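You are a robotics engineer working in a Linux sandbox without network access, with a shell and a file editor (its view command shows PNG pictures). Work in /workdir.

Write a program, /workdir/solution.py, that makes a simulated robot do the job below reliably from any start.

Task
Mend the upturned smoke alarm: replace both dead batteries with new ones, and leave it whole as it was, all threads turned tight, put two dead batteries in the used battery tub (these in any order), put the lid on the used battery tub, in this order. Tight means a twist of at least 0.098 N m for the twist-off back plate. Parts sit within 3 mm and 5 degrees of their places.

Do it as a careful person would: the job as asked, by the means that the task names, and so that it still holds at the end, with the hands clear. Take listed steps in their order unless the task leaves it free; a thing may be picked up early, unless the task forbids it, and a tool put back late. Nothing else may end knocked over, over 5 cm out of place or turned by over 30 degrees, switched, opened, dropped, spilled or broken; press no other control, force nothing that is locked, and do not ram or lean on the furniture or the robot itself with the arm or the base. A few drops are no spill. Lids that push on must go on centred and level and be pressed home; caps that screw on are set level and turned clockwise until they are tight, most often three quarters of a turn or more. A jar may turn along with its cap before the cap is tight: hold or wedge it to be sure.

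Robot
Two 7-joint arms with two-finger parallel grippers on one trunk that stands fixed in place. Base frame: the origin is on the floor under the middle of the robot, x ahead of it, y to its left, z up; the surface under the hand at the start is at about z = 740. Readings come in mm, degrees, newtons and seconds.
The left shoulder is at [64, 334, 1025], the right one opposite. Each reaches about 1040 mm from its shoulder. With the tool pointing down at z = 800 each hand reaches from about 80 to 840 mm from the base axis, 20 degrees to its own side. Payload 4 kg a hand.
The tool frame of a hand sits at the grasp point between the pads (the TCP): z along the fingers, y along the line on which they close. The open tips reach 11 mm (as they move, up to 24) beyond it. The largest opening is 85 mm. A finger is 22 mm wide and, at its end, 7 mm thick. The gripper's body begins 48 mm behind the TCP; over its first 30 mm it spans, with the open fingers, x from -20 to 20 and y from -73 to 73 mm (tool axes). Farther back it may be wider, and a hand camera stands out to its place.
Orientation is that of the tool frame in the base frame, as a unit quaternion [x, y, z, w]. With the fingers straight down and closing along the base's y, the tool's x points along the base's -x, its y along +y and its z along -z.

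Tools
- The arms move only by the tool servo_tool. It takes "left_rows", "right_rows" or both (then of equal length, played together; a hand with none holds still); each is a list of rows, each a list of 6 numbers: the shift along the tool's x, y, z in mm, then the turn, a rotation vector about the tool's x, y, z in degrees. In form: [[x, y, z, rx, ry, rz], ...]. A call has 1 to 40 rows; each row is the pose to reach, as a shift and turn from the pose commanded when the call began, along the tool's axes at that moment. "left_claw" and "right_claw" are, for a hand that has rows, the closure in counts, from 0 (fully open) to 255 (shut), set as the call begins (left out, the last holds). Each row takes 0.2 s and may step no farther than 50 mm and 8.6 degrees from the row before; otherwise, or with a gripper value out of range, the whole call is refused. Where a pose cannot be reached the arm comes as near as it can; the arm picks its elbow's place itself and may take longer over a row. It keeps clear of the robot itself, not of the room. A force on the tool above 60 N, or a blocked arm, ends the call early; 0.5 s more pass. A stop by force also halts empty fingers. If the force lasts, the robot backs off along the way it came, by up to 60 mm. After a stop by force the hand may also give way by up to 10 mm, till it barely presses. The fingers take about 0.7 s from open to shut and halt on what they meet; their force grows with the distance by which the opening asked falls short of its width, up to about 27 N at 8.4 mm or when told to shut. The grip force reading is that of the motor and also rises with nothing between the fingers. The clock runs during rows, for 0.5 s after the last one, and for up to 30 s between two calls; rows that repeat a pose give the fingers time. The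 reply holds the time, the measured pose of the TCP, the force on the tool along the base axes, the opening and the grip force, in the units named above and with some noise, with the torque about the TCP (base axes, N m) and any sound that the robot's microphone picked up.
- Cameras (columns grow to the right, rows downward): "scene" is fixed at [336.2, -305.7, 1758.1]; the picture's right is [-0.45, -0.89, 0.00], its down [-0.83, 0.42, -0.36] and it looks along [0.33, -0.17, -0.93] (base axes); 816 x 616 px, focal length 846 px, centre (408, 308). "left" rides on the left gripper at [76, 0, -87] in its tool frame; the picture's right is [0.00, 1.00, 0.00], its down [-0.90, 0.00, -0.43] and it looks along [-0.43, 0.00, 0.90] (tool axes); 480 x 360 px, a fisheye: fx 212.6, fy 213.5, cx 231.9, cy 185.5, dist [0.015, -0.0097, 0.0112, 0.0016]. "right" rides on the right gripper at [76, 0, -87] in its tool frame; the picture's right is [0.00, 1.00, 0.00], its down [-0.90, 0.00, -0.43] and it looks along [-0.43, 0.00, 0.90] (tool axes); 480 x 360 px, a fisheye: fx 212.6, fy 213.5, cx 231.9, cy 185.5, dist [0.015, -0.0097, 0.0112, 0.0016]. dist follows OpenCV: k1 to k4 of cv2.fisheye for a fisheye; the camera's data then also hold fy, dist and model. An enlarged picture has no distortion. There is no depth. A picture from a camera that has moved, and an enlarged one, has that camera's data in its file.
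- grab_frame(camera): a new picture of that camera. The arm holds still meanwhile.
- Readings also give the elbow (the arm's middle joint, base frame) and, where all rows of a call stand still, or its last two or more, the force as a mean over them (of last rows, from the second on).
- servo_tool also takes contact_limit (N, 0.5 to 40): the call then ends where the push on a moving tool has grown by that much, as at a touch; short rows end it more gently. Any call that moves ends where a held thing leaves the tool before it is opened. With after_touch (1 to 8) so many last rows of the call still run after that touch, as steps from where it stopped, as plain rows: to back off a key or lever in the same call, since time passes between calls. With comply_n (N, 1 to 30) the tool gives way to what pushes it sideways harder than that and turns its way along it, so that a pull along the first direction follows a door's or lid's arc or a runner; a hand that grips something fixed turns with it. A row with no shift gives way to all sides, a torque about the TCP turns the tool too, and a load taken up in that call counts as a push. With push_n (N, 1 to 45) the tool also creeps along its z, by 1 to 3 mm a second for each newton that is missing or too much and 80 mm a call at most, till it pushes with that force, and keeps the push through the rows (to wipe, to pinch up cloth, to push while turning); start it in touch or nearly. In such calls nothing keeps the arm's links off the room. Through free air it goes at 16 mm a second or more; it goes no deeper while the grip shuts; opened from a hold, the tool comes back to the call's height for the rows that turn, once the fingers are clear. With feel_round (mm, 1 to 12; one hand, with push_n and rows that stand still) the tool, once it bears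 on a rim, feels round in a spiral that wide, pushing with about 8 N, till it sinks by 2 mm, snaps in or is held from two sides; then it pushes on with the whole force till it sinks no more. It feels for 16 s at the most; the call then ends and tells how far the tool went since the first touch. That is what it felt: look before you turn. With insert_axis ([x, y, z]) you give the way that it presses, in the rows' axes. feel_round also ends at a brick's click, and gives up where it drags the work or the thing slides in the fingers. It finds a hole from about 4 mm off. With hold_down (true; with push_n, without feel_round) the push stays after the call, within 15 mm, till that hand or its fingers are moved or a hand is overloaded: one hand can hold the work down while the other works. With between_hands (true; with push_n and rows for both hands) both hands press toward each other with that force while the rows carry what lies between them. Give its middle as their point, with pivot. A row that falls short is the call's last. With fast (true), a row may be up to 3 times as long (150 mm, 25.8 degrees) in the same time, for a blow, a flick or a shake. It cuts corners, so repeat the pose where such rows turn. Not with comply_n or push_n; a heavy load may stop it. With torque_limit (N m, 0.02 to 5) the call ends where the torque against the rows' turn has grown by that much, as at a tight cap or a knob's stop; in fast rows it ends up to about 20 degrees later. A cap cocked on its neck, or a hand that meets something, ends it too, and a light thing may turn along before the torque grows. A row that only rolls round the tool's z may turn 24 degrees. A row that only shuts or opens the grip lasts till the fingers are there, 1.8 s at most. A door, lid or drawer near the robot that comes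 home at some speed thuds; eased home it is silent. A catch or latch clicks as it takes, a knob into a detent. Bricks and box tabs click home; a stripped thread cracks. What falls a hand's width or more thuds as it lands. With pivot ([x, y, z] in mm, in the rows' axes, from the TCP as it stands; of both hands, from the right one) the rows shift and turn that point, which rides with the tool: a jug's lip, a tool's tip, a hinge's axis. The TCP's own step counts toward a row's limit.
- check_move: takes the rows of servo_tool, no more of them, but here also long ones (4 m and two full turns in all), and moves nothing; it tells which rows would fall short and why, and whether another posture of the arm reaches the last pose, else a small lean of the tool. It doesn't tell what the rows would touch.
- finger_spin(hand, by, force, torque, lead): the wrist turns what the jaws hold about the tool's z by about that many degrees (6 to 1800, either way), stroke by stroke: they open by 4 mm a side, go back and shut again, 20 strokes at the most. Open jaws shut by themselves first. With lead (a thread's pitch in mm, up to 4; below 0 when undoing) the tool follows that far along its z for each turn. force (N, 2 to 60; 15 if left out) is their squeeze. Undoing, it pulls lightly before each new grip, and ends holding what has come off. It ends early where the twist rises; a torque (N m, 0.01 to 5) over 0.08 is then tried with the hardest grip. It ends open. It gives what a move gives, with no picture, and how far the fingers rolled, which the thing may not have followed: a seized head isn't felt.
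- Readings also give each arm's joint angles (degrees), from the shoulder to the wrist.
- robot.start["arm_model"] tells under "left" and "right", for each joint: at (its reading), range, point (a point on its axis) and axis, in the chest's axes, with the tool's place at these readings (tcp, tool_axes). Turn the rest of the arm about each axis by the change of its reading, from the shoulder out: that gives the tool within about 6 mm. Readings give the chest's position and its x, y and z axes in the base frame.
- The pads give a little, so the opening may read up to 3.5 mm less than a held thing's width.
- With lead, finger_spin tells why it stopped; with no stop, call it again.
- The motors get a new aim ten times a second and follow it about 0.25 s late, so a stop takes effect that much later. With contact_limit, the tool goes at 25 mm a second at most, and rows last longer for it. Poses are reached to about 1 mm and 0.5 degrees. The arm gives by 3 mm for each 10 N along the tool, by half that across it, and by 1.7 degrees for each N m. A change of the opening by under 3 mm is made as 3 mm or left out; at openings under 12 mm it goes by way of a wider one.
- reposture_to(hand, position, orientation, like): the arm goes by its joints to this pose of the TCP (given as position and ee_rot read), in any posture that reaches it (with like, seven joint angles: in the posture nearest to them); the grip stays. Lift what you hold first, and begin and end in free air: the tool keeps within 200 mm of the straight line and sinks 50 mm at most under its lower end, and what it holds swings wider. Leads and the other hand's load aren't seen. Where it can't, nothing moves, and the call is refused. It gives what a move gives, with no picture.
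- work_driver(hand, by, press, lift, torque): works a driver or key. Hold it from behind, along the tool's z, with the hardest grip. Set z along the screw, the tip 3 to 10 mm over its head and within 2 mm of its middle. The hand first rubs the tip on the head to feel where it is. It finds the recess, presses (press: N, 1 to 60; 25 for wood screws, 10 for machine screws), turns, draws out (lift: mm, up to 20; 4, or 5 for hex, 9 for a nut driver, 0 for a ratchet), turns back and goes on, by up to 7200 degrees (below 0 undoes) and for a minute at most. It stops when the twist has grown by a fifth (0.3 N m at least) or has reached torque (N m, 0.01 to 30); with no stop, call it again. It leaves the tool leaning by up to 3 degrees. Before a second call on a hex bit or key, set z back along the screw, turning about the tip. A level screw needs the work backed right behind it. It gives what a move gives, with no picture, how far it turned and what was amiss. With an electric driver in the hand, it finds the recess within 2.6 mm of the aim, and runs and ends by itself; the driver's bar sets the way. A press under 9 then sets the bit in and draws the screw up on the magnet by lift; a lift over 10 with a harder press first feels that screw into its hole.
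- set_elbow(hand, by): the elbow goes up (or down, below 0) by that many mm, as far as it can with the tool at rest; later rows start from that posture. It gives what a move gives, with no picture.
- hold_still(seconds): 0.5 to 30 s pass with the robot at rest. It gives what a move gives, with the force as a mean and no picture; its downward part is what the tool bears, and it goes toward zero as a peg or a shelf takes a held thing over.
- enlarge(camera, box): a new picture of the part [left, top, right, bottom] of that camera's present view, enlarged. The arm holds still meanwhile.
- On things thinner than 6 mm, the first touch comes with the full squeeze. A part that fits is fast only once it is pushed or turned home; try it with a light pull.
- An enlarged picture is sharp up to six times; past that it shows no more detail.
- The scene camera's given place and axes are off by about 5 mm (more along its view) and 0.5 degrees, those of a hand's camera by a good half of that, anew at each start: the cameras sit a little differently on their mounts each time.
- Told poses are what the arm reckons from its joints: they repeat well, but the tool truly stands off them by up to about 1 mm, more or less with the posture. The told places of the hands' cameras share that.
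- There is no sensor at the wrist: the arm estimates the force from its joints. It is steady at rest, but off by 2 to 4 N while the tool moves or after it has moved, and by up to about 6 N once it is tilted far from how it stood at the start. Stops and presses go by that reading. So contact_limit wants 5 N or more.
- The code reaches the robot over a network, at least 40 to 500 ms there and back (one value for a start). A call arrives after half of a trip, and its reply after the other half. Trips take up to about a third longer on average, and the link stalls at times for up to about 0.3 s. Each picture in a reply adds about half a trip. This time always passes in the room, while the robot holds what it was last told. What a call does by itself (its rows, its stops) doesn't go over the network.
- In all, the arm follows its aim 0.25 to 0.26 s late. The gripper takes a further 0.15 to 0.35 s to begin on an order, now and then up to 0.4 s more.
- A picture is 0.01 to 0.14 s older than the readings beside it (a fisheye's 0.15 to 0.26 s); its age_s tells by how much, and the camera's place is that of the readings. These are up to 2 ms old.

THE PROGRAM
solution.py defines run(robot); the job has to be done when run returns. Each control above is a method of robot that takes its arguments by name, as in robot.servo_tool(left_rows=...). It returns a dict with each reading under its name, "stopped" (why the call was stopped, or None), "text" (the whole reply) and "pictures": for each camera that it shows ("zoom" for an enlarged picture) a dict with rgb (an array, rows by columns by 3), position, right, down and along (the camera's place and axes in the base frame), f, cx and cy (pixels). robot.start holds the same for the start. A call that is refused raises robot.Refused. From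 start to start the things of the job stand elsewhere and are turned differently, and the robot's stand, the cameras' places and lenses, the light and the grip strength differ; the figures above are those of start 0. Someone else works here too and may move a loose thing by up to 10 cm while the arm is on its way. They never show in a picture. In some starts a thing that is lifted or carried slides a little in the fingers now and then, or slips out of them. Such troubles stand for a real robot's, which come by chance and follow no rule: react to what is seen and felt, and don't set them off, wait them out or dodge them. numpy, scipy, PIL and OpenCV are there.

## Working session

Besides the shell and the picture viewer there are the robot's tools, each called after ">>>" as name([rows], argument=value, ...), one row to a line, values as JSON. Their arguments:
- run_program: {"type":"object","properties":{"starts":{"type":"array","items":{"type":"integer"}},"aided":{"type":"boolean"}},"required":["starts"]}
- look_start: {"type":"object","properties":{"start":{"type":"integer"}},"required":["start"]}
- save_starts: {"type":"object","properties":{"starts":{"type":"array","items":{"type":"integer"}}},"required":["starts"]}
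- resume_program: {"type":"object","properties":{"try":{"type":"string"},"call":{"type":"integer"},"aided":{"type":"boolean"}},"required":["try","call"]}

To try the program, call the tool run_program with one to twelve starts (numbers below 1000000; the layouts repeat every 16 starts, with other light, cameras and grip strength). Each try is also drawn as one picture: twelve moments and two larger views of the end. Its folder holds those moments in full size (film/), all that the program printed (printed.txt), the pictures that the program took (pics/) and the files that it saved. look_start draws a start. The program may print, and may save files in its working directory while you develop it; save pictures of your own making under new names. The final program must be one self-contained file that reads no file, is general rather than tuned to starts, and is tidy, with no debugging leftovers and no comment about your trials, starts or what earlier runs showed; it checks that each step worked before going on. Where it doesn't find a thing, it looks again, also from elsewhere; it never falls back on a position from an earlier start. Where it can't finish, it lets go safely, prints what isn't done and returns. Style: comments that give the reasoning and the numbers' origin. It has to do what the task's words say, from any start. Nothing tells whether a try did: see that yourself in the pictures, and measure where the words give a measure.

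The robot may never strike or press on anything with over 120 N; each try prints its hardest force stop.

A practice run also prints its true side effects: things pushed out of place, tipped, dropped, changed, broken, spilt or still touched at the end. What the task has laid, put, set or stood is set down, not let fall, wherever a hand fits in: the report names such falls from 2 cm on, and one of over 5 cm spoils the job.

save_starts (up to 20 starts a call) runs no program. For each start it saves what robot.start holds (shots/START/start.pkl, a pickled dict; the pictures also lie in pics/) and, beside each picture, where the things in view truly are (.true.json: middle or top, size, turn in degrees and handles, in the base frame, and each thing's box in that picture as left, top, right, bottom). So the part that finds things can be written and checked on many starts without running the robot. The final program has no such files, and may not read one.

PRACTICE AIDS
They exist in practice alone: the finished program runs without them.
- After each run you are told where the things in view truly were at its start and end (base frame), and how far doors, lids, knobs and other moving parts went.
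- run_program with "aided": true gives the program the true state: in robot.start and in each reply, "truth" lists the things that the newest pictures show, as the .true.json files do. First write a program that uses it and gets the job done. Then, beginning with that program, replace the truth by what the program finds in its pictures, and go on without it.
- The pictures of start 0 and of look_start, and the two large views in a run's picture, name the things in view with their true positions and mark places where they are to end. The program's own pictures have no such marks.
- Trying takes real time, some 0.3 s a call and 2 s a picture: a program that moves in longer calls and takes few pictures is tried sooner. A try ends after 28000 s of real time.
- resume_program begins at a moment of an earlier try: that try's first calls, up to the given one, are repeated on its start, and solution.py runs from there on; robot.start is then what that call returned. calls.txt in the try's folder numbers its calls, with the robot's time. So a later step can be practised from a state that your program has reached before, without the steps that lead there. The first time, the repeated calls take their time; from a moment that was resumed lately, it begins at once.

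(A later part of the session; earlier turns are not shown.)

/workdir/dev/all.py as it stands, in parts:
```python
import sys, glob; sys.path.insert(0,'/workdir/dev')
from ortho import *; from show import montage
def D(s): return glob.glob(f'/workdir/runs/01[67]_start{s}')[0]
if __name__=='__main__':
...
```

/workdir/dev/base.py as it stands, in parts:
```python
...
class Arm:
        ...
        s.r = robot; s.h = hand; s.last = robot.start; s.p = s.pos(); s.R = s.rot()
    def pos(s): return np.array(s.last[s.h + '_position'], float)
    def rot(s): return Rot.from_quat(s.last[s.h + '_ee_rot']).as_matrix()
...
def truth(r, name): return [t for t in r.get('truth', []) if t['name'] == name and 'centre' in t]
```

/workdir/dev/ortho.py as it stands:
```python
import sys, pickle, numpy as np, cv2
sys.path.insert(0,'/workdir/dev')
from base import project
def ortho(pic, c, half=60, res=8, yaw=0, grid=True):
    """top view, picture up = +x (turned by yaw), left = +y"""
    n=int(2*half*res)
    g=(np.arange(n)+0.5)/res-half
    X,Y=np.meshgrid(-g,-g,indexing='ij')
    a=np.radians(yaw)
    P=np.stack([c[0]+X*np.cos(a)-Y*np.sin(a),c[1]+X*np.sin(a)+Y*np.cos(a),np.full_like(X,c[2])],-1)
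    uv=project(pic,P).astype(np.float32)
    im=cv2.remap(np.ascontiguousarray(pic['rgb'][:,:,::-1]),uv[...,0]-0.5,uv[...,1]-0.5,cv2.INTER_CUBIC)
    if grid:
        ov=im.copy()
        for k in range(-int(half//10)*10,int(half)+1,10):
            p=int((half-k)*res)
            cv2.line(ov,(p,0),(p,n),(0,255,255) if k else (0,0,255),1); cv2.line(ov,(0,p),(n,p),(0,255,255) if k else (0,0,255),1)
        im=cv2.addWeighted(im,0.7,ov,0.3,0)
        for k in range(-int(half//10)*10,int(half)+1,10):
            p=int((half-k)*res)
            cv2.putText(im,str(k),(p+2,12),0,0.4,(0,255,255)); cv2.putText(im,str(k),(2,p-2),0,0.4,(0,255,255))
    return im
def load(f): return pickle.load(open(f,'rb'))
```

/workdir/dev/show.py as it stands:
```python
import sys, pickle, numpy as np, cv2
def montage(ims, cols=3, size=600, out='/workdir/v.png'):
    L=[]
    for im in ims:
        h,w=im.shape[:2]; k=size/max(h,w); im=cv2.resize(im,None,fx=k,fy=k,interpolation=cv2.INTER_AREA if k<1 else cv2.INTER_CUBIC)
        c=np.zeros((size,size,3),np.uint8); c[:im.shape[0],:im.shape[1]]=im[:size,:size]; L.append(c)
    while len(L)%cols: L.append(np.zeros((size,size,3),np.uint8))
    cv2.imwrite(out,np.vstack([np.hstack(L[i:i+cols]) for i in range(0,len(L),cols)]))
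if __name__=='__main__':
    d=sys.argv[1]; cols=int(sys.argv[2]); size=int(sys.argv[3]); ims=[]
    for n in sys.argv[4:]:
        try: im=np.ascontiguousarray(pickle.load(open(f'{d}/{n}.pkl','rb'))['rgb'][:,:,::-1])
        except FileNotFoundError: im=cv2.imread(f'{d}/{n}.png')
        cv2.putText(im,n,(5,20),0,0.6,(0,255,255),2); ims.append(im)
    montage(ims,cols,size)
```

View /workdir/v.png

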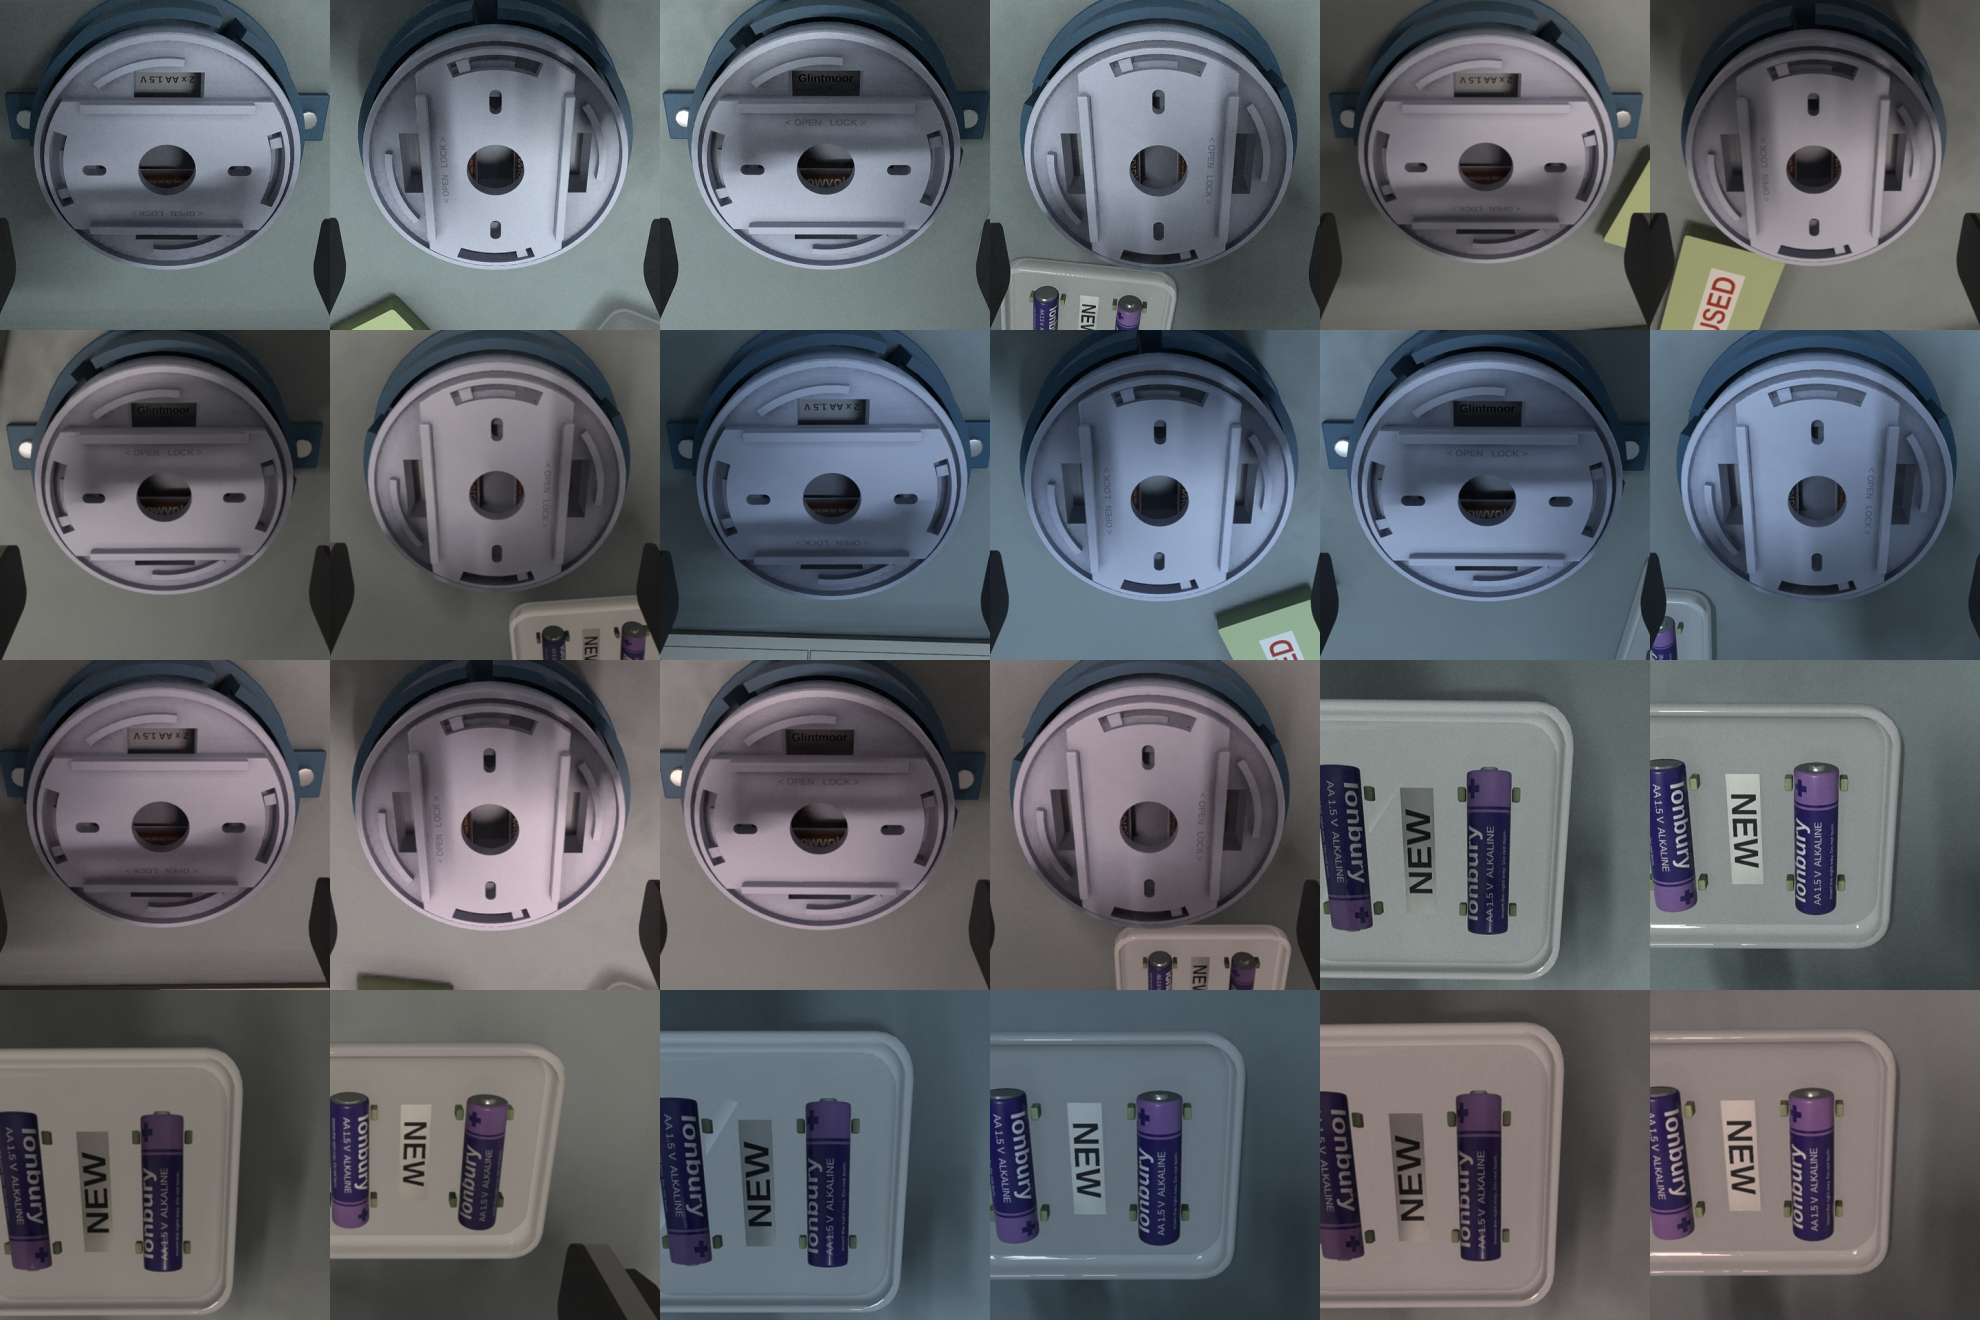

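```bash
mkdir -p /workdir/src; cd /workdir; cat > src/a_geometry.py <<'EOF'
import cv2
import numpy as np
from scipy.ndimage import gaussian_filter1d
from scipy.optimize import least_squares
from scipy.spatial.transform import Rotation

UP = np.array([0.0, 0.0, 1.0])


# ---------------------------------------------------------------------------- geometry

def turn(vector):
    """Rotation matrix of a rotation vector in degrees."""
    return Rotation.from_rotvec(vector, degrees=True).as_matrix()


def turn_vector(matrix):
    return Rotation.from_matrix(matrix).as_rotvec(degrees=True)


def unit(vector):
    return vector / np.linalg.norm(vector, axis=-1, keepdims=True)


def wrap(angle, period=360.0):
    return (angle + period / 2) % period - period / 2


def azimuth(vector):
    return float(np.degrees(np.arctan2(vector[1], vector[0])))


class Pose:
    """A place p and axes R (columns), in the base frame unless said otherwise."""

    def __init__(self, p, R=np.eye(3)):
        self.p, self.R = np.array(p, float), np.array(R, float)

    def __mul__(self, other):
        return Pose(self.at(other.p), self.R @ other.R)

    def inverse(self):
        return Pose(-self.p @ self.R, self.R.T)

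    def at(self, points):
        return np.asarray(points, float) @ self.R.T + self.p

    def moved(self, shift=(0, 0, 0), twist=(0, 0, 0)):
        """Shifted along and turned about the base's axes."""
        return Pose(self.p + shift, turn(twist) @ self.R)

    def at_height(self, z):
        return Pose([self.p[0], self.p[1], z], self.R)

    @property
    def yaw(self):
        return azimuth(self.R[:, 0])

    @property
    def tilt(self):
        return float(np.degrees(np.arccos(min(1.0, abs(self.R[2, 2])))))


def flat(p, yaw):
    return Pose(p, turn(yaw * UP))


def apart(a, b):
    """Level distance between two poses."""
    return float(np.linalg.norm((a.p - b.p)[:2]))


EOF
cat > src/b_vision.py <<'EOF'
# ---------------------------------------------------------------------------- shapes
# A shape is a set of edge points, each a row of place, normal and tangent. The normal points
# to the side where the shape's tint is stronger. Tints are weights on log R, G and B, so an
# edge's contrast depends neither on the brightness nor on the camera's colour cast.

GREY = (0.3, 0.5, 0.2)
GREEN = (0.0, 1.0, -1.0)
PURPLE = (0.5, -1.0, 0.5)
BROWN = (1.0, 0.0, -1.0)


def outline(half_x, half_y, corner, sign, centre=(0, 0, 0), gap=2.0):
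    """Edge points round a rectangle with round corners; sign 1 is stronger outside."""
    rows = []
    for quarter in range(4):
        R = turn(90 * quarter * UP)
        a, b = (half_x, half_y) if quarter % 2 == 0 else (half_y, half_x)
        straight, arc = 2 * (b - corner), corner * np.pi / 2
        for s in spread(straight, gap):
            rows.append([R @ [a, s, 0], R[:, 0], R[:, 1]])
        for s in spread(arc, gap):
            A = turn((45 + 90 * s / arc) * UP)
            rows.append([R @ ([a - corner, b - corner, 0] + corner * A[:, 0]), R @ A[:, 0], R @ A[:, 1]])
    rows = np.array(rows)
    rows[:, 0] += centre
    rows[:, 1] *= sign
    return rows


def spread(length, gap):
    """Evenly spaced places along a stretch of that length, about its middle."""
    count = int(round(length / gap))
    return (np.arange(count) - (count - 1) / 2) * length / max(count, 1)


def arcs(radius, half_angle, sign, gap=2.5):
    """Edge points on two opposite arcs about the x axis."""
    angles = spread(2 * half_angle, np.degrees(gap / radius))
    frames = [turn((a + end) * UP) for end in (0, 180) for a in angles]
    return np.array([[radius * A[:, 0], sign * A[:, 0], A[:, 1]] for A in frames])


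class Shape:
    """Flat edges in the plane z = 0. period is the turn after which it looks the same."""

    def __init__(self, name, tint, radius, points, period=180):
        self.name, self.tint, self.radius, self.points, self.period = name, tint, radius, points, period

    def edges(self, eye):
        return self.points


class Box(Shape):
    """A coloured box: its outline runs along the foot of each side that faces the eye."""

    def __init__(self, name, tint, radius, top, height, marks):
        super().__init__(name, tint, radius, top)
        self.height, self.marks = height, marks

    def edges(self, eye):
        rows = self.points.copy()
        facing = np.sum((rows[:, 0] - eye) * rows[:, 1], axis=1) > 0
        rows[facing, 0, 2] -= self.height
        return np.concatenate([rows, self.marks])


class Rod(Shape):
    """A coloured cylinder along x: its two flanks, and the eye's side of its end circles."""

    def __init__(self, name, tint, half_length, r):
        super().__init__(name, tint, half_length + 2, None)
        self.half_length, self.r = half_length, r

    def edges(self, eye):
        along = np.array([1.0, 0.0, 0.0])
        toward = unit(eye * [0, 1, 1])
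        across = np.cross(toward, along)
        rows = []
        for side in (-1, 1):
            for s in spread(2 * self.half_length - 4, 2.5):
                rows.append([s * along + side * self.r * across, -side * across, along])
            for a in np.radians(spread(100, 12)):
                out = np.cos(a) * toward + np.sin(a) * across
                rows.append([side * self.half_length * along + (self.r - 0.3) * out,
                             -side * along, np.cross(along, out)])
        return np.array(rows)


# All sizes below were measured on the things themselves, in pictures rectified to their planes.
# Back plate, x along it, z = 0 on its top face: middle hole, two oval holes, two bayonet slots.
PLATE = Shape("back plate", GREY, 47, np.concatenate([
    outline(10.8, 10.8, 10.8, 1, gap=1.5),
    outline(4.3, 2.1, 2.1, 1, (27.4, 0, 0), 1.5), outline(4.3, 2.1, 2.1, 1, (-27.4, 0, 0), 1.5),
    arcs(39.0, 18, -1), arcs(44.3, 18, 1)]))
# The alarm's deck, x toward the plus marks: the two red and the two dark squares by the bays.
DECK = Shape("battery bays", GREY, 42, np.concatenate([
    outline(3.9, 4.4, 0, 1, (x, y, 0), 1.5) for x in (-32.0, 32.0) for y in (-14.5, 14.5)]))
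# The tub's rim, a bright band 3 mm wide.
TUB = Shape("tub", GREY, 52, np.concatenate([
    outline(44.7, 25.7, 9.0, -1), outline(41.7, 22.7, 6.0, 1, gap=4.0)]))
# The lid, z = 0 on its top, with the white label.
LID = Box("lid", GREEN, 56, outline(48.0, 29.0, 2.0, -1, gap=3.0), 11.0,
          outline(29.0, 11.0, 0, 1, gap=3.0))
# AA cells: the sleeve is 14 mm thick and 49 mm long.
NEW_CELL = Rod("new battery", PURPLE, 24.5, 7.0)
DEAD_CELL = Rod("dead battery", BROWN, 24.5, 7.0)


# ---------------------------------------------------------------------------- seeing

class View:
    """One enlarged picture of the right hand's camera, with the tool's pose at that moment.

    mount is the camera's error on its mount (shift, then turn, in the tool's axes); all views
    share the one array, which the calibration fills in.
    """

    def __init__(self, picture, tool, mount):
        self.log = np.log(np.asarray(picture["rgb"], np.float32) + 12)  # 12 calms the dark's grain
        self.f = picture["f"]
        self.middle = np.array([picture["cx"], picture["cy"]]) - 0.5
        self.told = Pose(picture["position"], np.c_[picture["right"], picture["down"], picture["along"]])
        self.tool, self.mount = tool, mount

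    def camera(self, mount=None):
        mount = self.mount if mount is None else mount
        return self.told.moved(self.tool.R @ mount[:3], self.tool.R @ mount[3:])

    def project(self, points, mount=None):
        q = self.camera(mount).inverse().at(points)
        return self.middle + self.f * q[..., :2] / np.maximum(q[..., 2:], 1.0)

    def sample(self, tint, points):
        """The tint at a grid of places in the room; NaN outside the picture."""
        pixels = self.project(points).astype(np.float32)
        return cv2.remap(self.log @ np.float32(tint), pixels, None, cv2.INTER_LINEAR, borderValue=np.nan)

    def slopes(self, tint, centre, half, grain):
        """Tint gradient per mm on a level square about centre; axis 0 is x, axis 1 is y."""
        steps = np.arange(-2 * half, 2 * half + 1) * grain / 2
        grid = np.stack(np.broadcast_arrays(steps[:, None], steps[None, :], 0.0), axis=-1) + centre
        smooth = cv2.GaussianBlur(self.sample(tint, grid), (0, 0), 1.6)[::2, ::2]
        return np.stack(np.gradient(smooth, grain), axis=-1)


def search(view, shape, centre, radius, grain=1.0, count=1):
    """The best level poses of shape within radius of centre, at its height: (score, pose).

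    The score, 0 to 1, is the mean agreement of the picture's edge directions with the shape's.
    """
    border = int(shape.radius / grain) + 3
    half = int(radius / grain) + border
    slopes = np.nan_to_num(view.slopes(shape.tint, centre, half, grain))
    # Soft shadows stay under 0.02 per mm; real edges count fully, whatever their contrast.
    field = (slopes / (np.linalg.norm(slopes, axis=-1, keepdims=True) + 0.02)).astype(np.float32)
    edges = shape.edges(1e4 * UP)
    best = np.full((2 * (half - border) + 1,) * 2, -1.0)
    best_yaw = np.zeros_like(best)
    for yaw in np.arange(0, shape.period, np.degrees(2.2 * grain / shape.radius)):
        R = turn(yaw * UP)[:2, :2]
        cells = np.round(edges[:, 0, :2] @ R.T / grain).astype(int) + border
        stencil = np.zeros((2 * border + 1,) * 2 + (2,), np.float32)
        np.add.at(stencil, (cells[:, 0], cells[:, 1]), edges[:, 1, :2] @ R.T / len(edges))
        score = cv2.matchTemplate(field, stencil, cv2.TM_CCORR)
        best_yaw[score > best] = yaw
        best = np.maximum(best, score)
    found = []
    for _ in range(count):
        i, j = np.unravel_index(np.argmax(best), best.shape)
        offset = grain * np.array([i - half + border, j - half + border, 0])
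        found.append((float(best[i, j]), flat(centre + offset, best_yaw[i, j])))
        cv2.circle(best, (int(j), int(i)), int(12 / grain), -1.0, -1)
    return found


def measure_edges(view, shape, pose, reach):
    """Looks across each edge point, reach mm to both sides, for the picture's own edge.

    Gives the shape's points, the pixels found, the direction across the edge (scaled to mm per
    pixel), and how far to trust each.
    """
    eye = view.camera().p
    edges = shape.edges(pose.inverse().at(eye))
    place, normal, tangent = pose.at(edges[:, 0]), edges[:, 1] @ pose.R.T, edges[:, 2] @ pose.R.T
    pixel = np.linalg.norm(pose.p - eye) / view.f
    steps = np.arange(-reach - 1.0, reach + 1.01, 0.1)
    lines = place[:, None] + normal[:, None] * steps[:, None]
    profile = np.mean([view.sample(shape.tint, lines + s * tangent[:, None]) for s in (-0.5, 0, 0.5)], axis=0)
    slope = np.nan_to_num(gaussian_filter1d(profile, max(0.3, pixel) / 0.1, axis=1, order=1)) / 0.1
    peak = np.argmax(slope * np.exp(-0.5 * (steps / reach) ** 2), axis=1)
    rows = np.arange(len(peak))
    for _ in range(4):  # the weighting only chose the peak; climb to its true top
        peak = np.clip(peak, 1, len(steps) - 2)
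        peak += np.argmax([slope[rows, peak + d] for d in (-1, 0, 1)], axis=0) - 1
    strength = np.where(np.abs(steps[peak]) <= reach, np.maximum(slope[rows, peak], 0), 0)
    run = unit(view.project(place + 0.1 * tangent) - view.project(place))
    across = np.stack([run[:, 1], -run[:, 0]], axis=1) * pixel
    return edges[:, 0], view.project(lines[rows, peak]), across, strength ** 2 / (strength ** 2 + 0.03 ** 2)


def fit(views, shape, pose, slack, reaches=(3.0, 1.5, 0.8), mount_slack=None):
    """Fits the pose to the edges in all views; gives it and the share of edges that agree.

    slack is how far the pose may be off: mm along and degrees about the base's axes. With
    mount_slack the camera's mount is fitted too.
    """
    scale = np.r_[slack, np.zeros(6) if mount_slack is None else mount_slack]
    mount, mount_before = views[0].mount, views[0].mount.copy()
    free = scale > 0
    x = np.zeros(free.sum())

    def unpack(x):
        change = np.zeros(12)
        change[free] = x * scale[free]
        return pose.moved(change[:3], change[3:6]), mount_before + change[6:]

    def misses(x):
        now, now_mount = unpack(x)
        return np.concatenate([np.sum((view.project(now.at(points), now_mount) - pixels) * across, axis=1)
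                               for view, (points, pixels, across, _) in zip(views, seen)])

    for reach in reaches:
        seen = [measure_edges(view, shape, unpack(x)[0], reach) for view in views]
        trust = np.concatenate([s[3] for s in seen])
        for _ in range(2):  # reweighting makes stray edges count for little
            weight = np.sqrt(trust / (1 + (misses(x) / (0.3 * reach)) ** 2)) / 0.5
            x = least_squares(lambda x: np.r_[weight * misses(x), x], x, method="lm").x
        mount[:] = unpack(x)[1]
    return unpack(x)[0], float(np.mean(trust * (np.abs(misses(x)) < 0.5)))


EOF
cat > dev/off.py <<'EOF'
import sys, glob, pickle, time
exec(open('/workdir/src/a_geometry.py').read()); exec(open('/workdir/src/b_vision.py').read())
np.set_printoptions(suppress=True, precision=2, linewidth=200)
sys.path.insert(0,'/workdir/dev')
from show import montage
def D(s): return glob.glob(f'/workdir/runs/01[67]_start{s}')[0]
def load(f): return pickle.load(open(f,'rb'))
def V(f, mount):
    p=load(f); v=View(p, Pose(p['tcp'],p['R']), mount); v.truth=p['truth']; v.rgb=p['rgb']; return v
def true(s,name): return [t for t in load(D(s)+'/truth.pkl') if t['name']==name]
def draw(v, shape, pose, k=2):
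    im=cv2.resize(np.ascontiguousarray(v.rgb[:,:,::-1]),None,fx=k,fy=k,interpolation=cv2.INTER_CUBIC)
    e=shape.edges(pose.inverse().at(v.camera().p))
    for u in v.project(pose.at(e[:,0])): cv2.circle(im,tuple(int(x) for x in np.round(((u+0.5)*k-0.5)*8)),8,(0,255,255),-1,cv2.LINE_AA,3)
    return im
EOF
cat > /tmp/a.py <<'EOF'
exec(open('/workdir/dev/off.py').read())
ims=[]; M={}
for s in range(32,48):
    m=np.zeros(6); t=time.time()
    vs=[V(f'{D(s)}/cal{k}.pkl',m) for k in range(5)]
    c=np.array(true(s,'twist-off back plate')[0]['centre'],float)
    f=[search(v,PLATE,c,15)[0] for v in vs]
    # first mount guess from the coarse hits
    mean=np.mean([p.p for _,p in f[:4]],0)
    m[:3]=np.mean([(mean-p.p)@v.tool.R for (_,p),v in zip(f[:4],vs)],0)
    pose,q=fit(vs,PLATE,flat(mean,f[0][1].yaw),[3,3,0,0,0,3],mount_slack=[3,3,3,.4,.4,.4],reaches=(3,3,1.5,.8))
    M[s]=(m.copy(),pose.p,pose.R)
    print(s,np.array([a for a,_ in f]),pose.p-c,'%.2f'%pose.yaw,m,'q %.2f'%q,'%.1fs'%(time.time()-t))
    if s in(33,45): ims+=[draw(v,PLATE,pose) for v in vs[:2]]
pickle.dump(M,open('/tmp/M.pkl','wb'))
print(np.mean([m[0] for m in M.values()],0),np.std([m[0] for m in M.values()],0))
montage(ims,2,900)
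EOF
python3 /tmp/a.py
```

```text
32 [0.77 0.89 0.65 0.89 0.81] [0.42 1.77 0.  ] 89.88 [ 1.74 -2.36 -1.07  0.07 -0.52 -0.03] q 0.83 1.0s
33 [0.87 0.88 0.78 0.86 0.88] [0.49 0.26 0.  ] 89.88 [ 1.9   0.03  2.44  0.07 -0.12 -0.  ] q 0.98 1.0s
34 [0.82 0.89 0.78 0.9  0.85] [-0.33  0.16  0.  ] 89.96 [ 0.26 -1.16 -1.57 -0.28  0.16  0.03] q 0.98 1.0s
35 [0.88 0.87 0.77 0.87 0.87] [ 0.75 -0.28  0.  ] 90.22 [-2.16 -0.91  2.38 -0.73  0.01  0.04] q 0.84 1.0s
36 [0.89 0.89 0.77 0.9  0.87] [-0.93 -0.09  0.  ] 89.27 [ 2.99 -2.17  1.04 -0.37 -0.76  0.1 ] q 0.93 1.0s
37 [0.88 0.89 0.79 0.89 0.86] [0.97 0.81 0.  ] 89.96 [ 2.95  0.35  1.87  0.16 -0.45 -0.11] q 0.75 1.0s
38 [0.67 0.84 0.66 0.79 0.75] [0.66 0.51 0.  ] 89.82 [ 4.9   0.43 -3.69 -0.06 -0.27  0.1 ] q 0.98 1.0s
39 [0.81 0.79 0.68 0.79 0.86] [-0.55  0.28  0.  ] 89.94 [ 1.43  1.48  6.09  0.74 -0.57  0.01] q 0.94 1.1s
40 [0.63 0.64 0.58 0.68 0.71] [-0.03  1.22  0.  ] 89.90 [ 3.9   0.34 -4.76 -0.25 -0.99  0.02] q 0.95 1.2s
41 [0.9  0.9  0.83 0.9  0.89] [1.01 0.38 0.  ] 89.94 [ 1.77 -3.34  0.06 -0.29 -0.07 -0.08] q 0.97 1.0s
42 [0.7  0.86 0.64 0.84 0.77] [-0.34  0.25  0.  ] 89.78 [ 3.43  0.19 -2.87  0.16 -0.19  0.01] q 0.98 1.2s
43 [0.7  0.78 0.66 0.75 0.83] [-0.05  1.32  0.  ] 89.69 [-2.82 -0.05  4.13 -1.07  0.83  0.03] q 0.78 1.1s
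44 [0.85 0.83 0.75 0.81 0.87] [0.38 1.54 0.  ] 89.55 [-0.87 -2.48  2.44 -0.56  0.67  0.07] q 0.82 1.1s
45 [0.86 0.86 0.77 0.85 0.89] [-0.14  0.6   0.  ] 90.13 [ 0.98  2.09  3.38 -0.05 -0.27  0.08] q 0.94 1.1s
46 [0.89 0.89 0.82 0.9  0.87] [ 0.29 -0.24  0.  ] 89.69 [ 4.93 -1.1   1.43 -0.46 -0.56 -0.08] q 0.98 1.0s
47 [0.61 0.62 0.6  0.68 0.67] [ 1.01 -0.38  0.  ] 90.18 [ 2.61  0.94 -5.52  0.13 -0.48  0.03] q 0.81 1.0s
[ 1.75 -0.48  0.36 -0.17 -0.22  0.01] [2.2  1.48 3.22 0.41 0.46 0.06]
```

View /workdir/v.png

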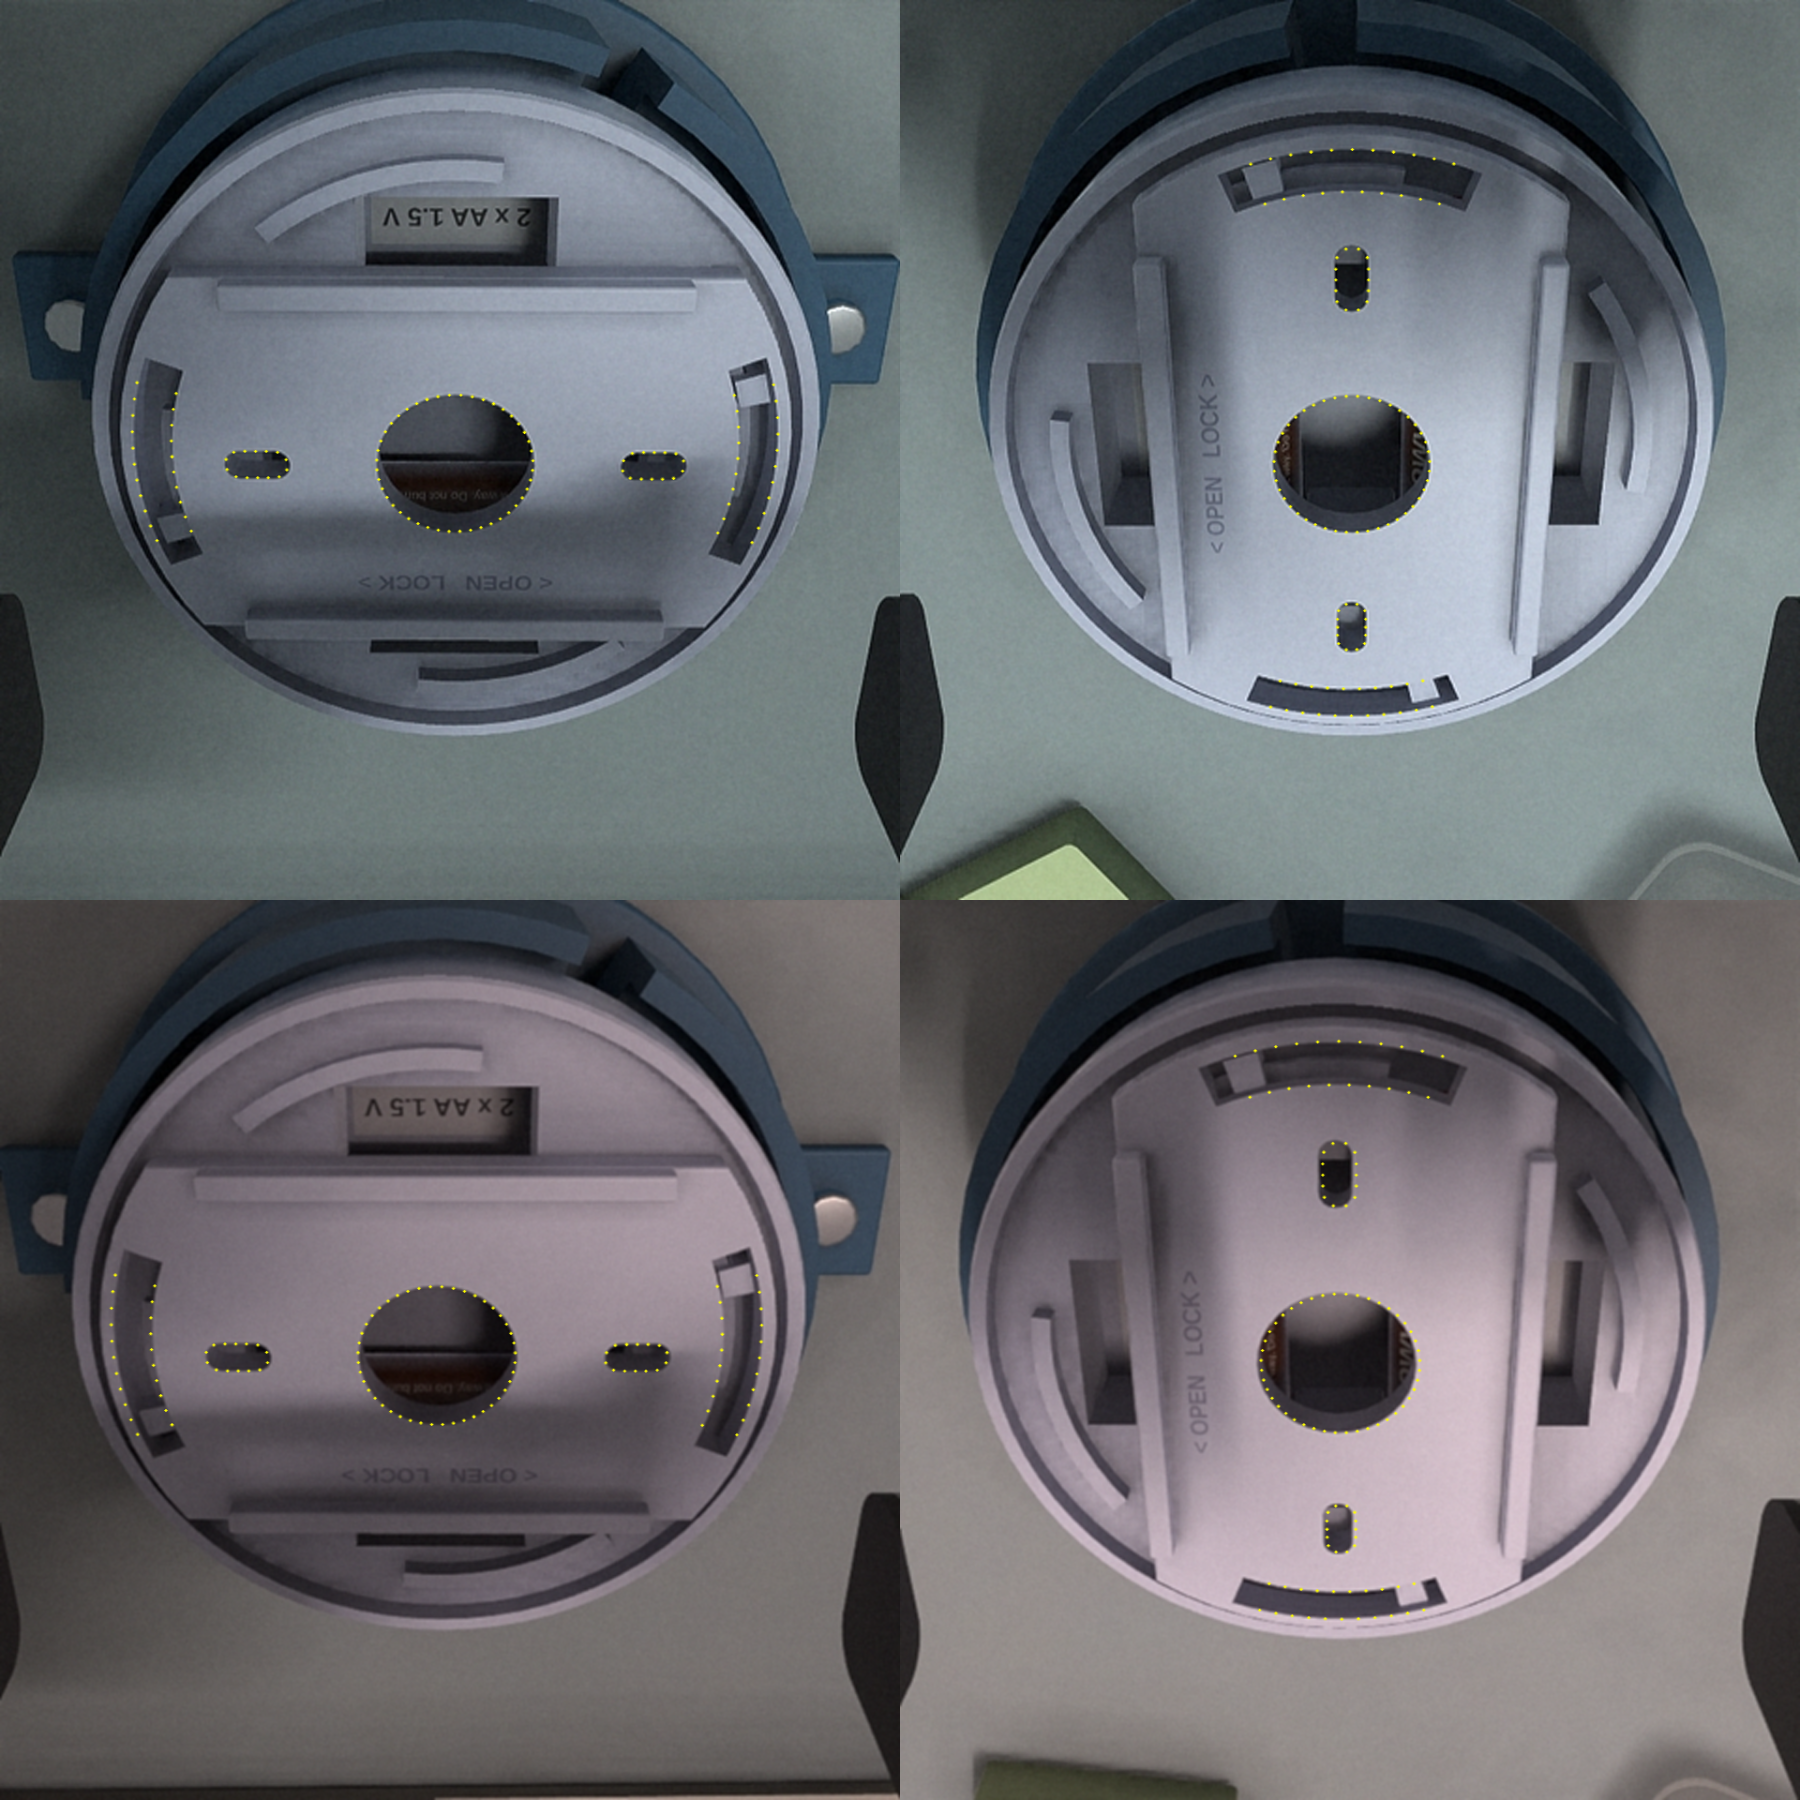

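```bash
cd /workdir; cat > /tmp/a.py <<'EOF'
exec(open('/workdir/dev/off.py').read())
M=load('/tmp/M.pkl')
res=[]
for s in range(32,48):
    m,p,R=M[s]; pose=Pose(p,R)
    vs=[V(f'{D(s)}/cal{k}.pkl',m) for k in range(5)]
    c=np.array(true(s,'twist-off back plate')[0]['centre'],float)
    out=''
    for v in vs:
        q,g=fit([v],PLATE,pose,[3,3,0,0,0,3],reaches=(1.5,.8))
        out+='(%5.2f %5.2f %5.2f)'%(*(q.p-c)[:2],q.yaw-90)
        pts,pix,ac,tr=measure_edges(v,PLATE,q,0.8)
        e=PLATE.points; n=v.project(q.at(e[:,0]+0.1*e[:,1]))-v.project(q.at(e[:,0]))
        r=np.sum((pix-v.project(q.at(pts)))*ac,1)/np.sum(n*ac,1)*0.1
        res.append(np.where(tr>0.5,r,np.nan))
    print(s,out)
r=np.nanmedian(res,0); e=PLATE.points; rad=np.linalg.norm(e[:,0],axis=1)
for lo,hi in((0,12),(38,40),(43,45)): print(lo,np.nanmean(r[(rad>lo)&(rad<hi)]))
k=(rad>20)&(rad<35); radial=np.sum(e[:,1]*unit(e[:,0]),1)
print('oval',np.nanmean(r[k&(radial>.7)]),np.nanmean(r[k&(radial<-.7)]),np.nanmean(r[k&(abs(radial)<.3)]))
EOF
python3 /tmp/a.py
```

```text
32 ( 0.16  1.74 -0.12)( 2.01  2.09 -0.12)( 0.33  1.79 -0.12)( 0.54  1.75 -0.15)( 0.41  1.72 -0.03)
33 ( 0.58  0.36 -0.16)( 0.53  0.20 -0.02)( 0.45  0.24 -0.17)( 0.39  0.27 -0.17)( 0.51  0.23 -0.14)
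34 (-0.37  0.11 -0.04)(-0.40  0.18  0.02)(-0.33  0.20 -0.18)(-0.24  0.16 -0.06)(-0.31  0.16  0.04)
35 (-1.13 -0.14  0.69)( 0.70 -0.15  0.16)( 1.22 -0.33  0.20)( 0.66 -0.36  0.24)( 0.80 -0.30  0.21)
36 (-0.75 -0.30 -1.11)(-1.29  0.27 -0.49)(-0.64 -0.25 -0.89)(-1.02  0.07 -0.55)(-0.90 -0.15 -0.69)
37 ( 1.89  1.32  0.41)( 0.88  0.69 -0.03)( 1.81  1.06  0.25)( 0.64  0.58 -0.03)( 1.02  0.73  0.10)
38 ( 0.51  0.53 -0.11)( 0.64  0.51 -0.14)( 0.65  0.68 -0.24)( 0.93  0.35 -0.21)( 0.64  0.48 -0.14)
39 (-0.59  0.15  0.19)(-0.60  0.30 -0.23)(-0.59  0.50  0.04)(-0.27  0.22 -0.18)(-0.65  0.19 -0.15)
40 (-0.04  1.42 -0.02)( 0.04  1.17 -0.16)(-0.07  1.31 -0.19)(-0.06  1.11 -0.05)( 0.01  1.11 -0.14)
41 ( 1.36  0.42 -0.10)( 0.78  0.13 -0.09)( 1.03  0.49 -0.12)( 0.94  0.38 -0.10)( 1.04  0.39 -0.02)
42 (-0.39  0.28 -0.16)(-0.21  0.27 -0.22)(-0.42  0.22 -0.20)(-0.34  0.25 -0.28)(-0.34  0.22 -0.17)
43 ( 0.80  1.05 -0.86)(-0.81  1.25 -0.06)( 0.25  1.24 -0.73)(-0.19  1.35 -0.25)( 0.01  1.40 -0.24)
44 ( 0.39  1.56 -0.53)( 0.33  1.47 -0.44)( 0.39  1.71 -0.54)( 0.50  2.37 -0.28)( 0.43  1.57 -0.32)
45 (-0.15  0.81  0.07)( 0.38  0.56  0.18)(-0.28  0.39 -0.11)(-0.36  0.61  0.11)(-0.06  0.58  0.22)
46 ( 0.16 -0.14 -0.32)( 0.32 -0.25 -0.30)( 0.20 -0.11 -0.45)( 0.40 -0.40 -0.32)( 0.32 -0.34 -0.22)
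47 ( 0.83 -0.21  0.22)( 1.06 -0.43  0.20)( 0.99  0.05  0.09)( 1.29 -0.90  0.08)( 1.02 -0.34  0.24)
0 -0.01136358781968216
38 -0.08996521215995987
43 -0.11360801566310971
oval 0.10000000000001041 0.024999999999975823 -0.016657702033152064
```

```bash
cd /workdir; cat > /tmp/a.py <<'EOF'
exec(open('/workdir/dev/off.py').read())
M=load('/tmp/M.pkl')
items=((PLATE,'twist-off back plate',795),(TUB,'used battery tub',776),(LID,'green tub lid',751),(NEW_CELL,'fresh battery',751))
for s in range(32,48):
    m=np.zeros(6); t=time.time()
    vs=[V(f'{D(s)}/sv{k}.pkl',m) for k in ('00','01','10','11')]
    out=''
    for sh,name,z in items:
        T=true(s,name); hits=[]
        for v,c in zip(vs,((700,-520),(470,-520),(700,-320),(470,-320))):
            hits+=search(v,sh,np.array([*c,z],float),190,1.5 if sh in(TUB,LID) else 1.2,4)
        good=[max([sc for sc,p in hits if np.linalg.norm(p.p[:2]-t_['centre'][:2])<12 and abs(wrap(p.yaw-t_['yaw'],180))<10]+[0]) for t_ in T]
        bad=max([(sc,tuple(np.round(p.p[:2]))) for sc,p in hits if min(np.linalg.norm(p.p[:2]-t_['centre'][:2]) for t_ in T)>20])
        out+=' | %s %s bad %.2f (%d,%d)'%(sh.name[:4],np.array(good),bad[0],*bad[1])
    print(s,out,'%.1fs'%(time.time()-t))
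EOF
python3 /tmp/a.py
```

```text
32  | back [0.85] bad 0.38 (310,-624) | tub [0.39] bad 0.44 (770,-227) | lid [0.54] bad 0.23 (781,-190) | new  [0.66 0.67] bad 0.50 (783,-210) 8.7s
33  | back [0.89] bad 0.44 (867,-258) | tub [0.33] bad 0.50 (702,-252) | lid [0.54] bad 0.25 (694,-224) | new  [0.7 0.7] bad 0.54 (713,-250) 9.9s
34  | back [0.84] bad 0.48 (314,-609) | tub [0.64] bad 0.43 (754,-269) | lid [0.54] bad 0.32 (290,-637) | new  [0.66 0.66] bad 0.52 (706,-136) 10.4s
35  | back [0.9] bad 0.39 (566,-454) | tub [0.65] bad 0.51 (654,-258) | lid [0.54] bad 0.26 (668,-275) | new  [0.73 0.72] bad 0.61 (662,-255) 9.5s
36  | back [0.86] bad 0.44 (735,-344) | tub [0.27] bad 0.45 (715,-296) | lid [0.58] bad 0.27 (728,-264) | new  [0.68 0.68] bad 0.48 (724,-297) 10.0s
37  | back [0.86] bad 0.53 (878,-308) | tub [0.38] bad 0.47 (602,-227) | lid [0.51] bad 0.25 (588,-192) | new  [0.66 0.64] bad 0.44 (605,-223) 10.2s
38  | back [0.78] bad 0.39 (314,-588) | tub [0.31] bad 0.43 (746,-302) | lid [0.59] bad 0.33 (750,-322) | new  [0.7  0.67] bad 0.48 (756,-303) 9.6s
39  | back [0.89] bad 0.53 (848,-355) | tub [0.55] bad 0.47 (698,-290) | lid [0.56] bad 0.26 (709,-311) | new  [0.68 0.67] bad 0.51 (708,-291) 9.2s
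40  | back [0.73] bad 0.45 (818,-310) | tub [0.26] bad 0.37 (650,-414) | lid [0.55] bad 0.26 (678,-272) | new  [0.63 0.64] bad 0.43 (669,-246) 7.9s
41  | back [0.88] bad 0.41 (851,-266) | tub [0.22] bad 0.43 (710,-280) | lid [0.54] bad 0.24 (730,-300) | new  [0.61 0.62] bad 0.44 (717,-268) 7.9s
42  | back [0.81] bad 0.55 (833,-405) | tub [0.54] bad 0.41 (684,-342) | lid [0.61] bad 0.29 (692,-370) | new  [0.6  0.59] bad 0.50 (604,-136) 7.8s
43  | back [0.88] bad 0.46 (888,-274) | tub [0.35] bad 0.47 (594,-298) | lid [0.54] bad 0.27 (594,-320) | new  [0.67 0.66] bad 0.52 (595,-298) 7.9s
44  | back [0.89] bad 0.42 (838,-336) | tub [0.51] bad 0.47 (571,-281) | lid [0.57] bad 0.28 (580,-299) | new  [0.67 0.68] bad 0.50 (572,-282) 7.8s
45  | back [0.88] bad 0.40 (657,-485) | tub [0.24] bad 0.45 (703,-242) | lid [0.53] bad 0.25 (714,-210) | new  [0.69 0.67] bad 0.48 (711,-240) 7.8s
46  | back [0.89] bad 0.41 (313,-496) | tub [0.4] bad 0.49 (684,-245) | lid [0.56] bad 0.25 (684,-212) | new  [0.72 0.67] bad 0.55 (692,-242) 7.6s
47  | back [0.74] bad 0.47 (879,-384) | tub [0.48] bad 0.38 (652,-238) | lid [0.56] bad 0.26 (646,-204) | new  [0.62 0.6 ] bad 0.42 (656,-228) 7.6s
```

```bash
cd /workdir; cat > /tmp/a.py <<'EOF'
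exec(open('/workdir/dev/off.py').read())
from ortho import ortho
ims=[]
for s in (33,36,38,40,41,45):
    t=true(s,'used battery tub')[0]; c=[*t['centre'][:2],776]
    for k in ('10','11'):
        ims.append(ortho(load(f'{D(s)}/sv{k}.pkl'),c,65,4,t['yaw'],False))
M=load('/tmp/M.pkl')
for s in (33,38,46):
    t=true(s,'green tub lid')[0]; m=M[s][0]
    vs=[V(f'{D(s)}/lid0{k}.pkl',m) for k in range(2)]
    p,q=fit(vs,LID,flat([*t['centre'][:2],751],t['yaw']),[3,3,3,0,0,3]); print(p.p-t['centre'],q)
    ims+= [draw(v,LID,p,1) for v in vs]
montage(ims,6,330)
EOF
python3 /tmp/a.py
```

```text
[ 0.28 -0.25  6.83] 0.5546379089355469
[ 0.56 -0.71  7.59] 0.5158848166465759
[-0.65 -0.38  7.05] 0.6328456401824951
```

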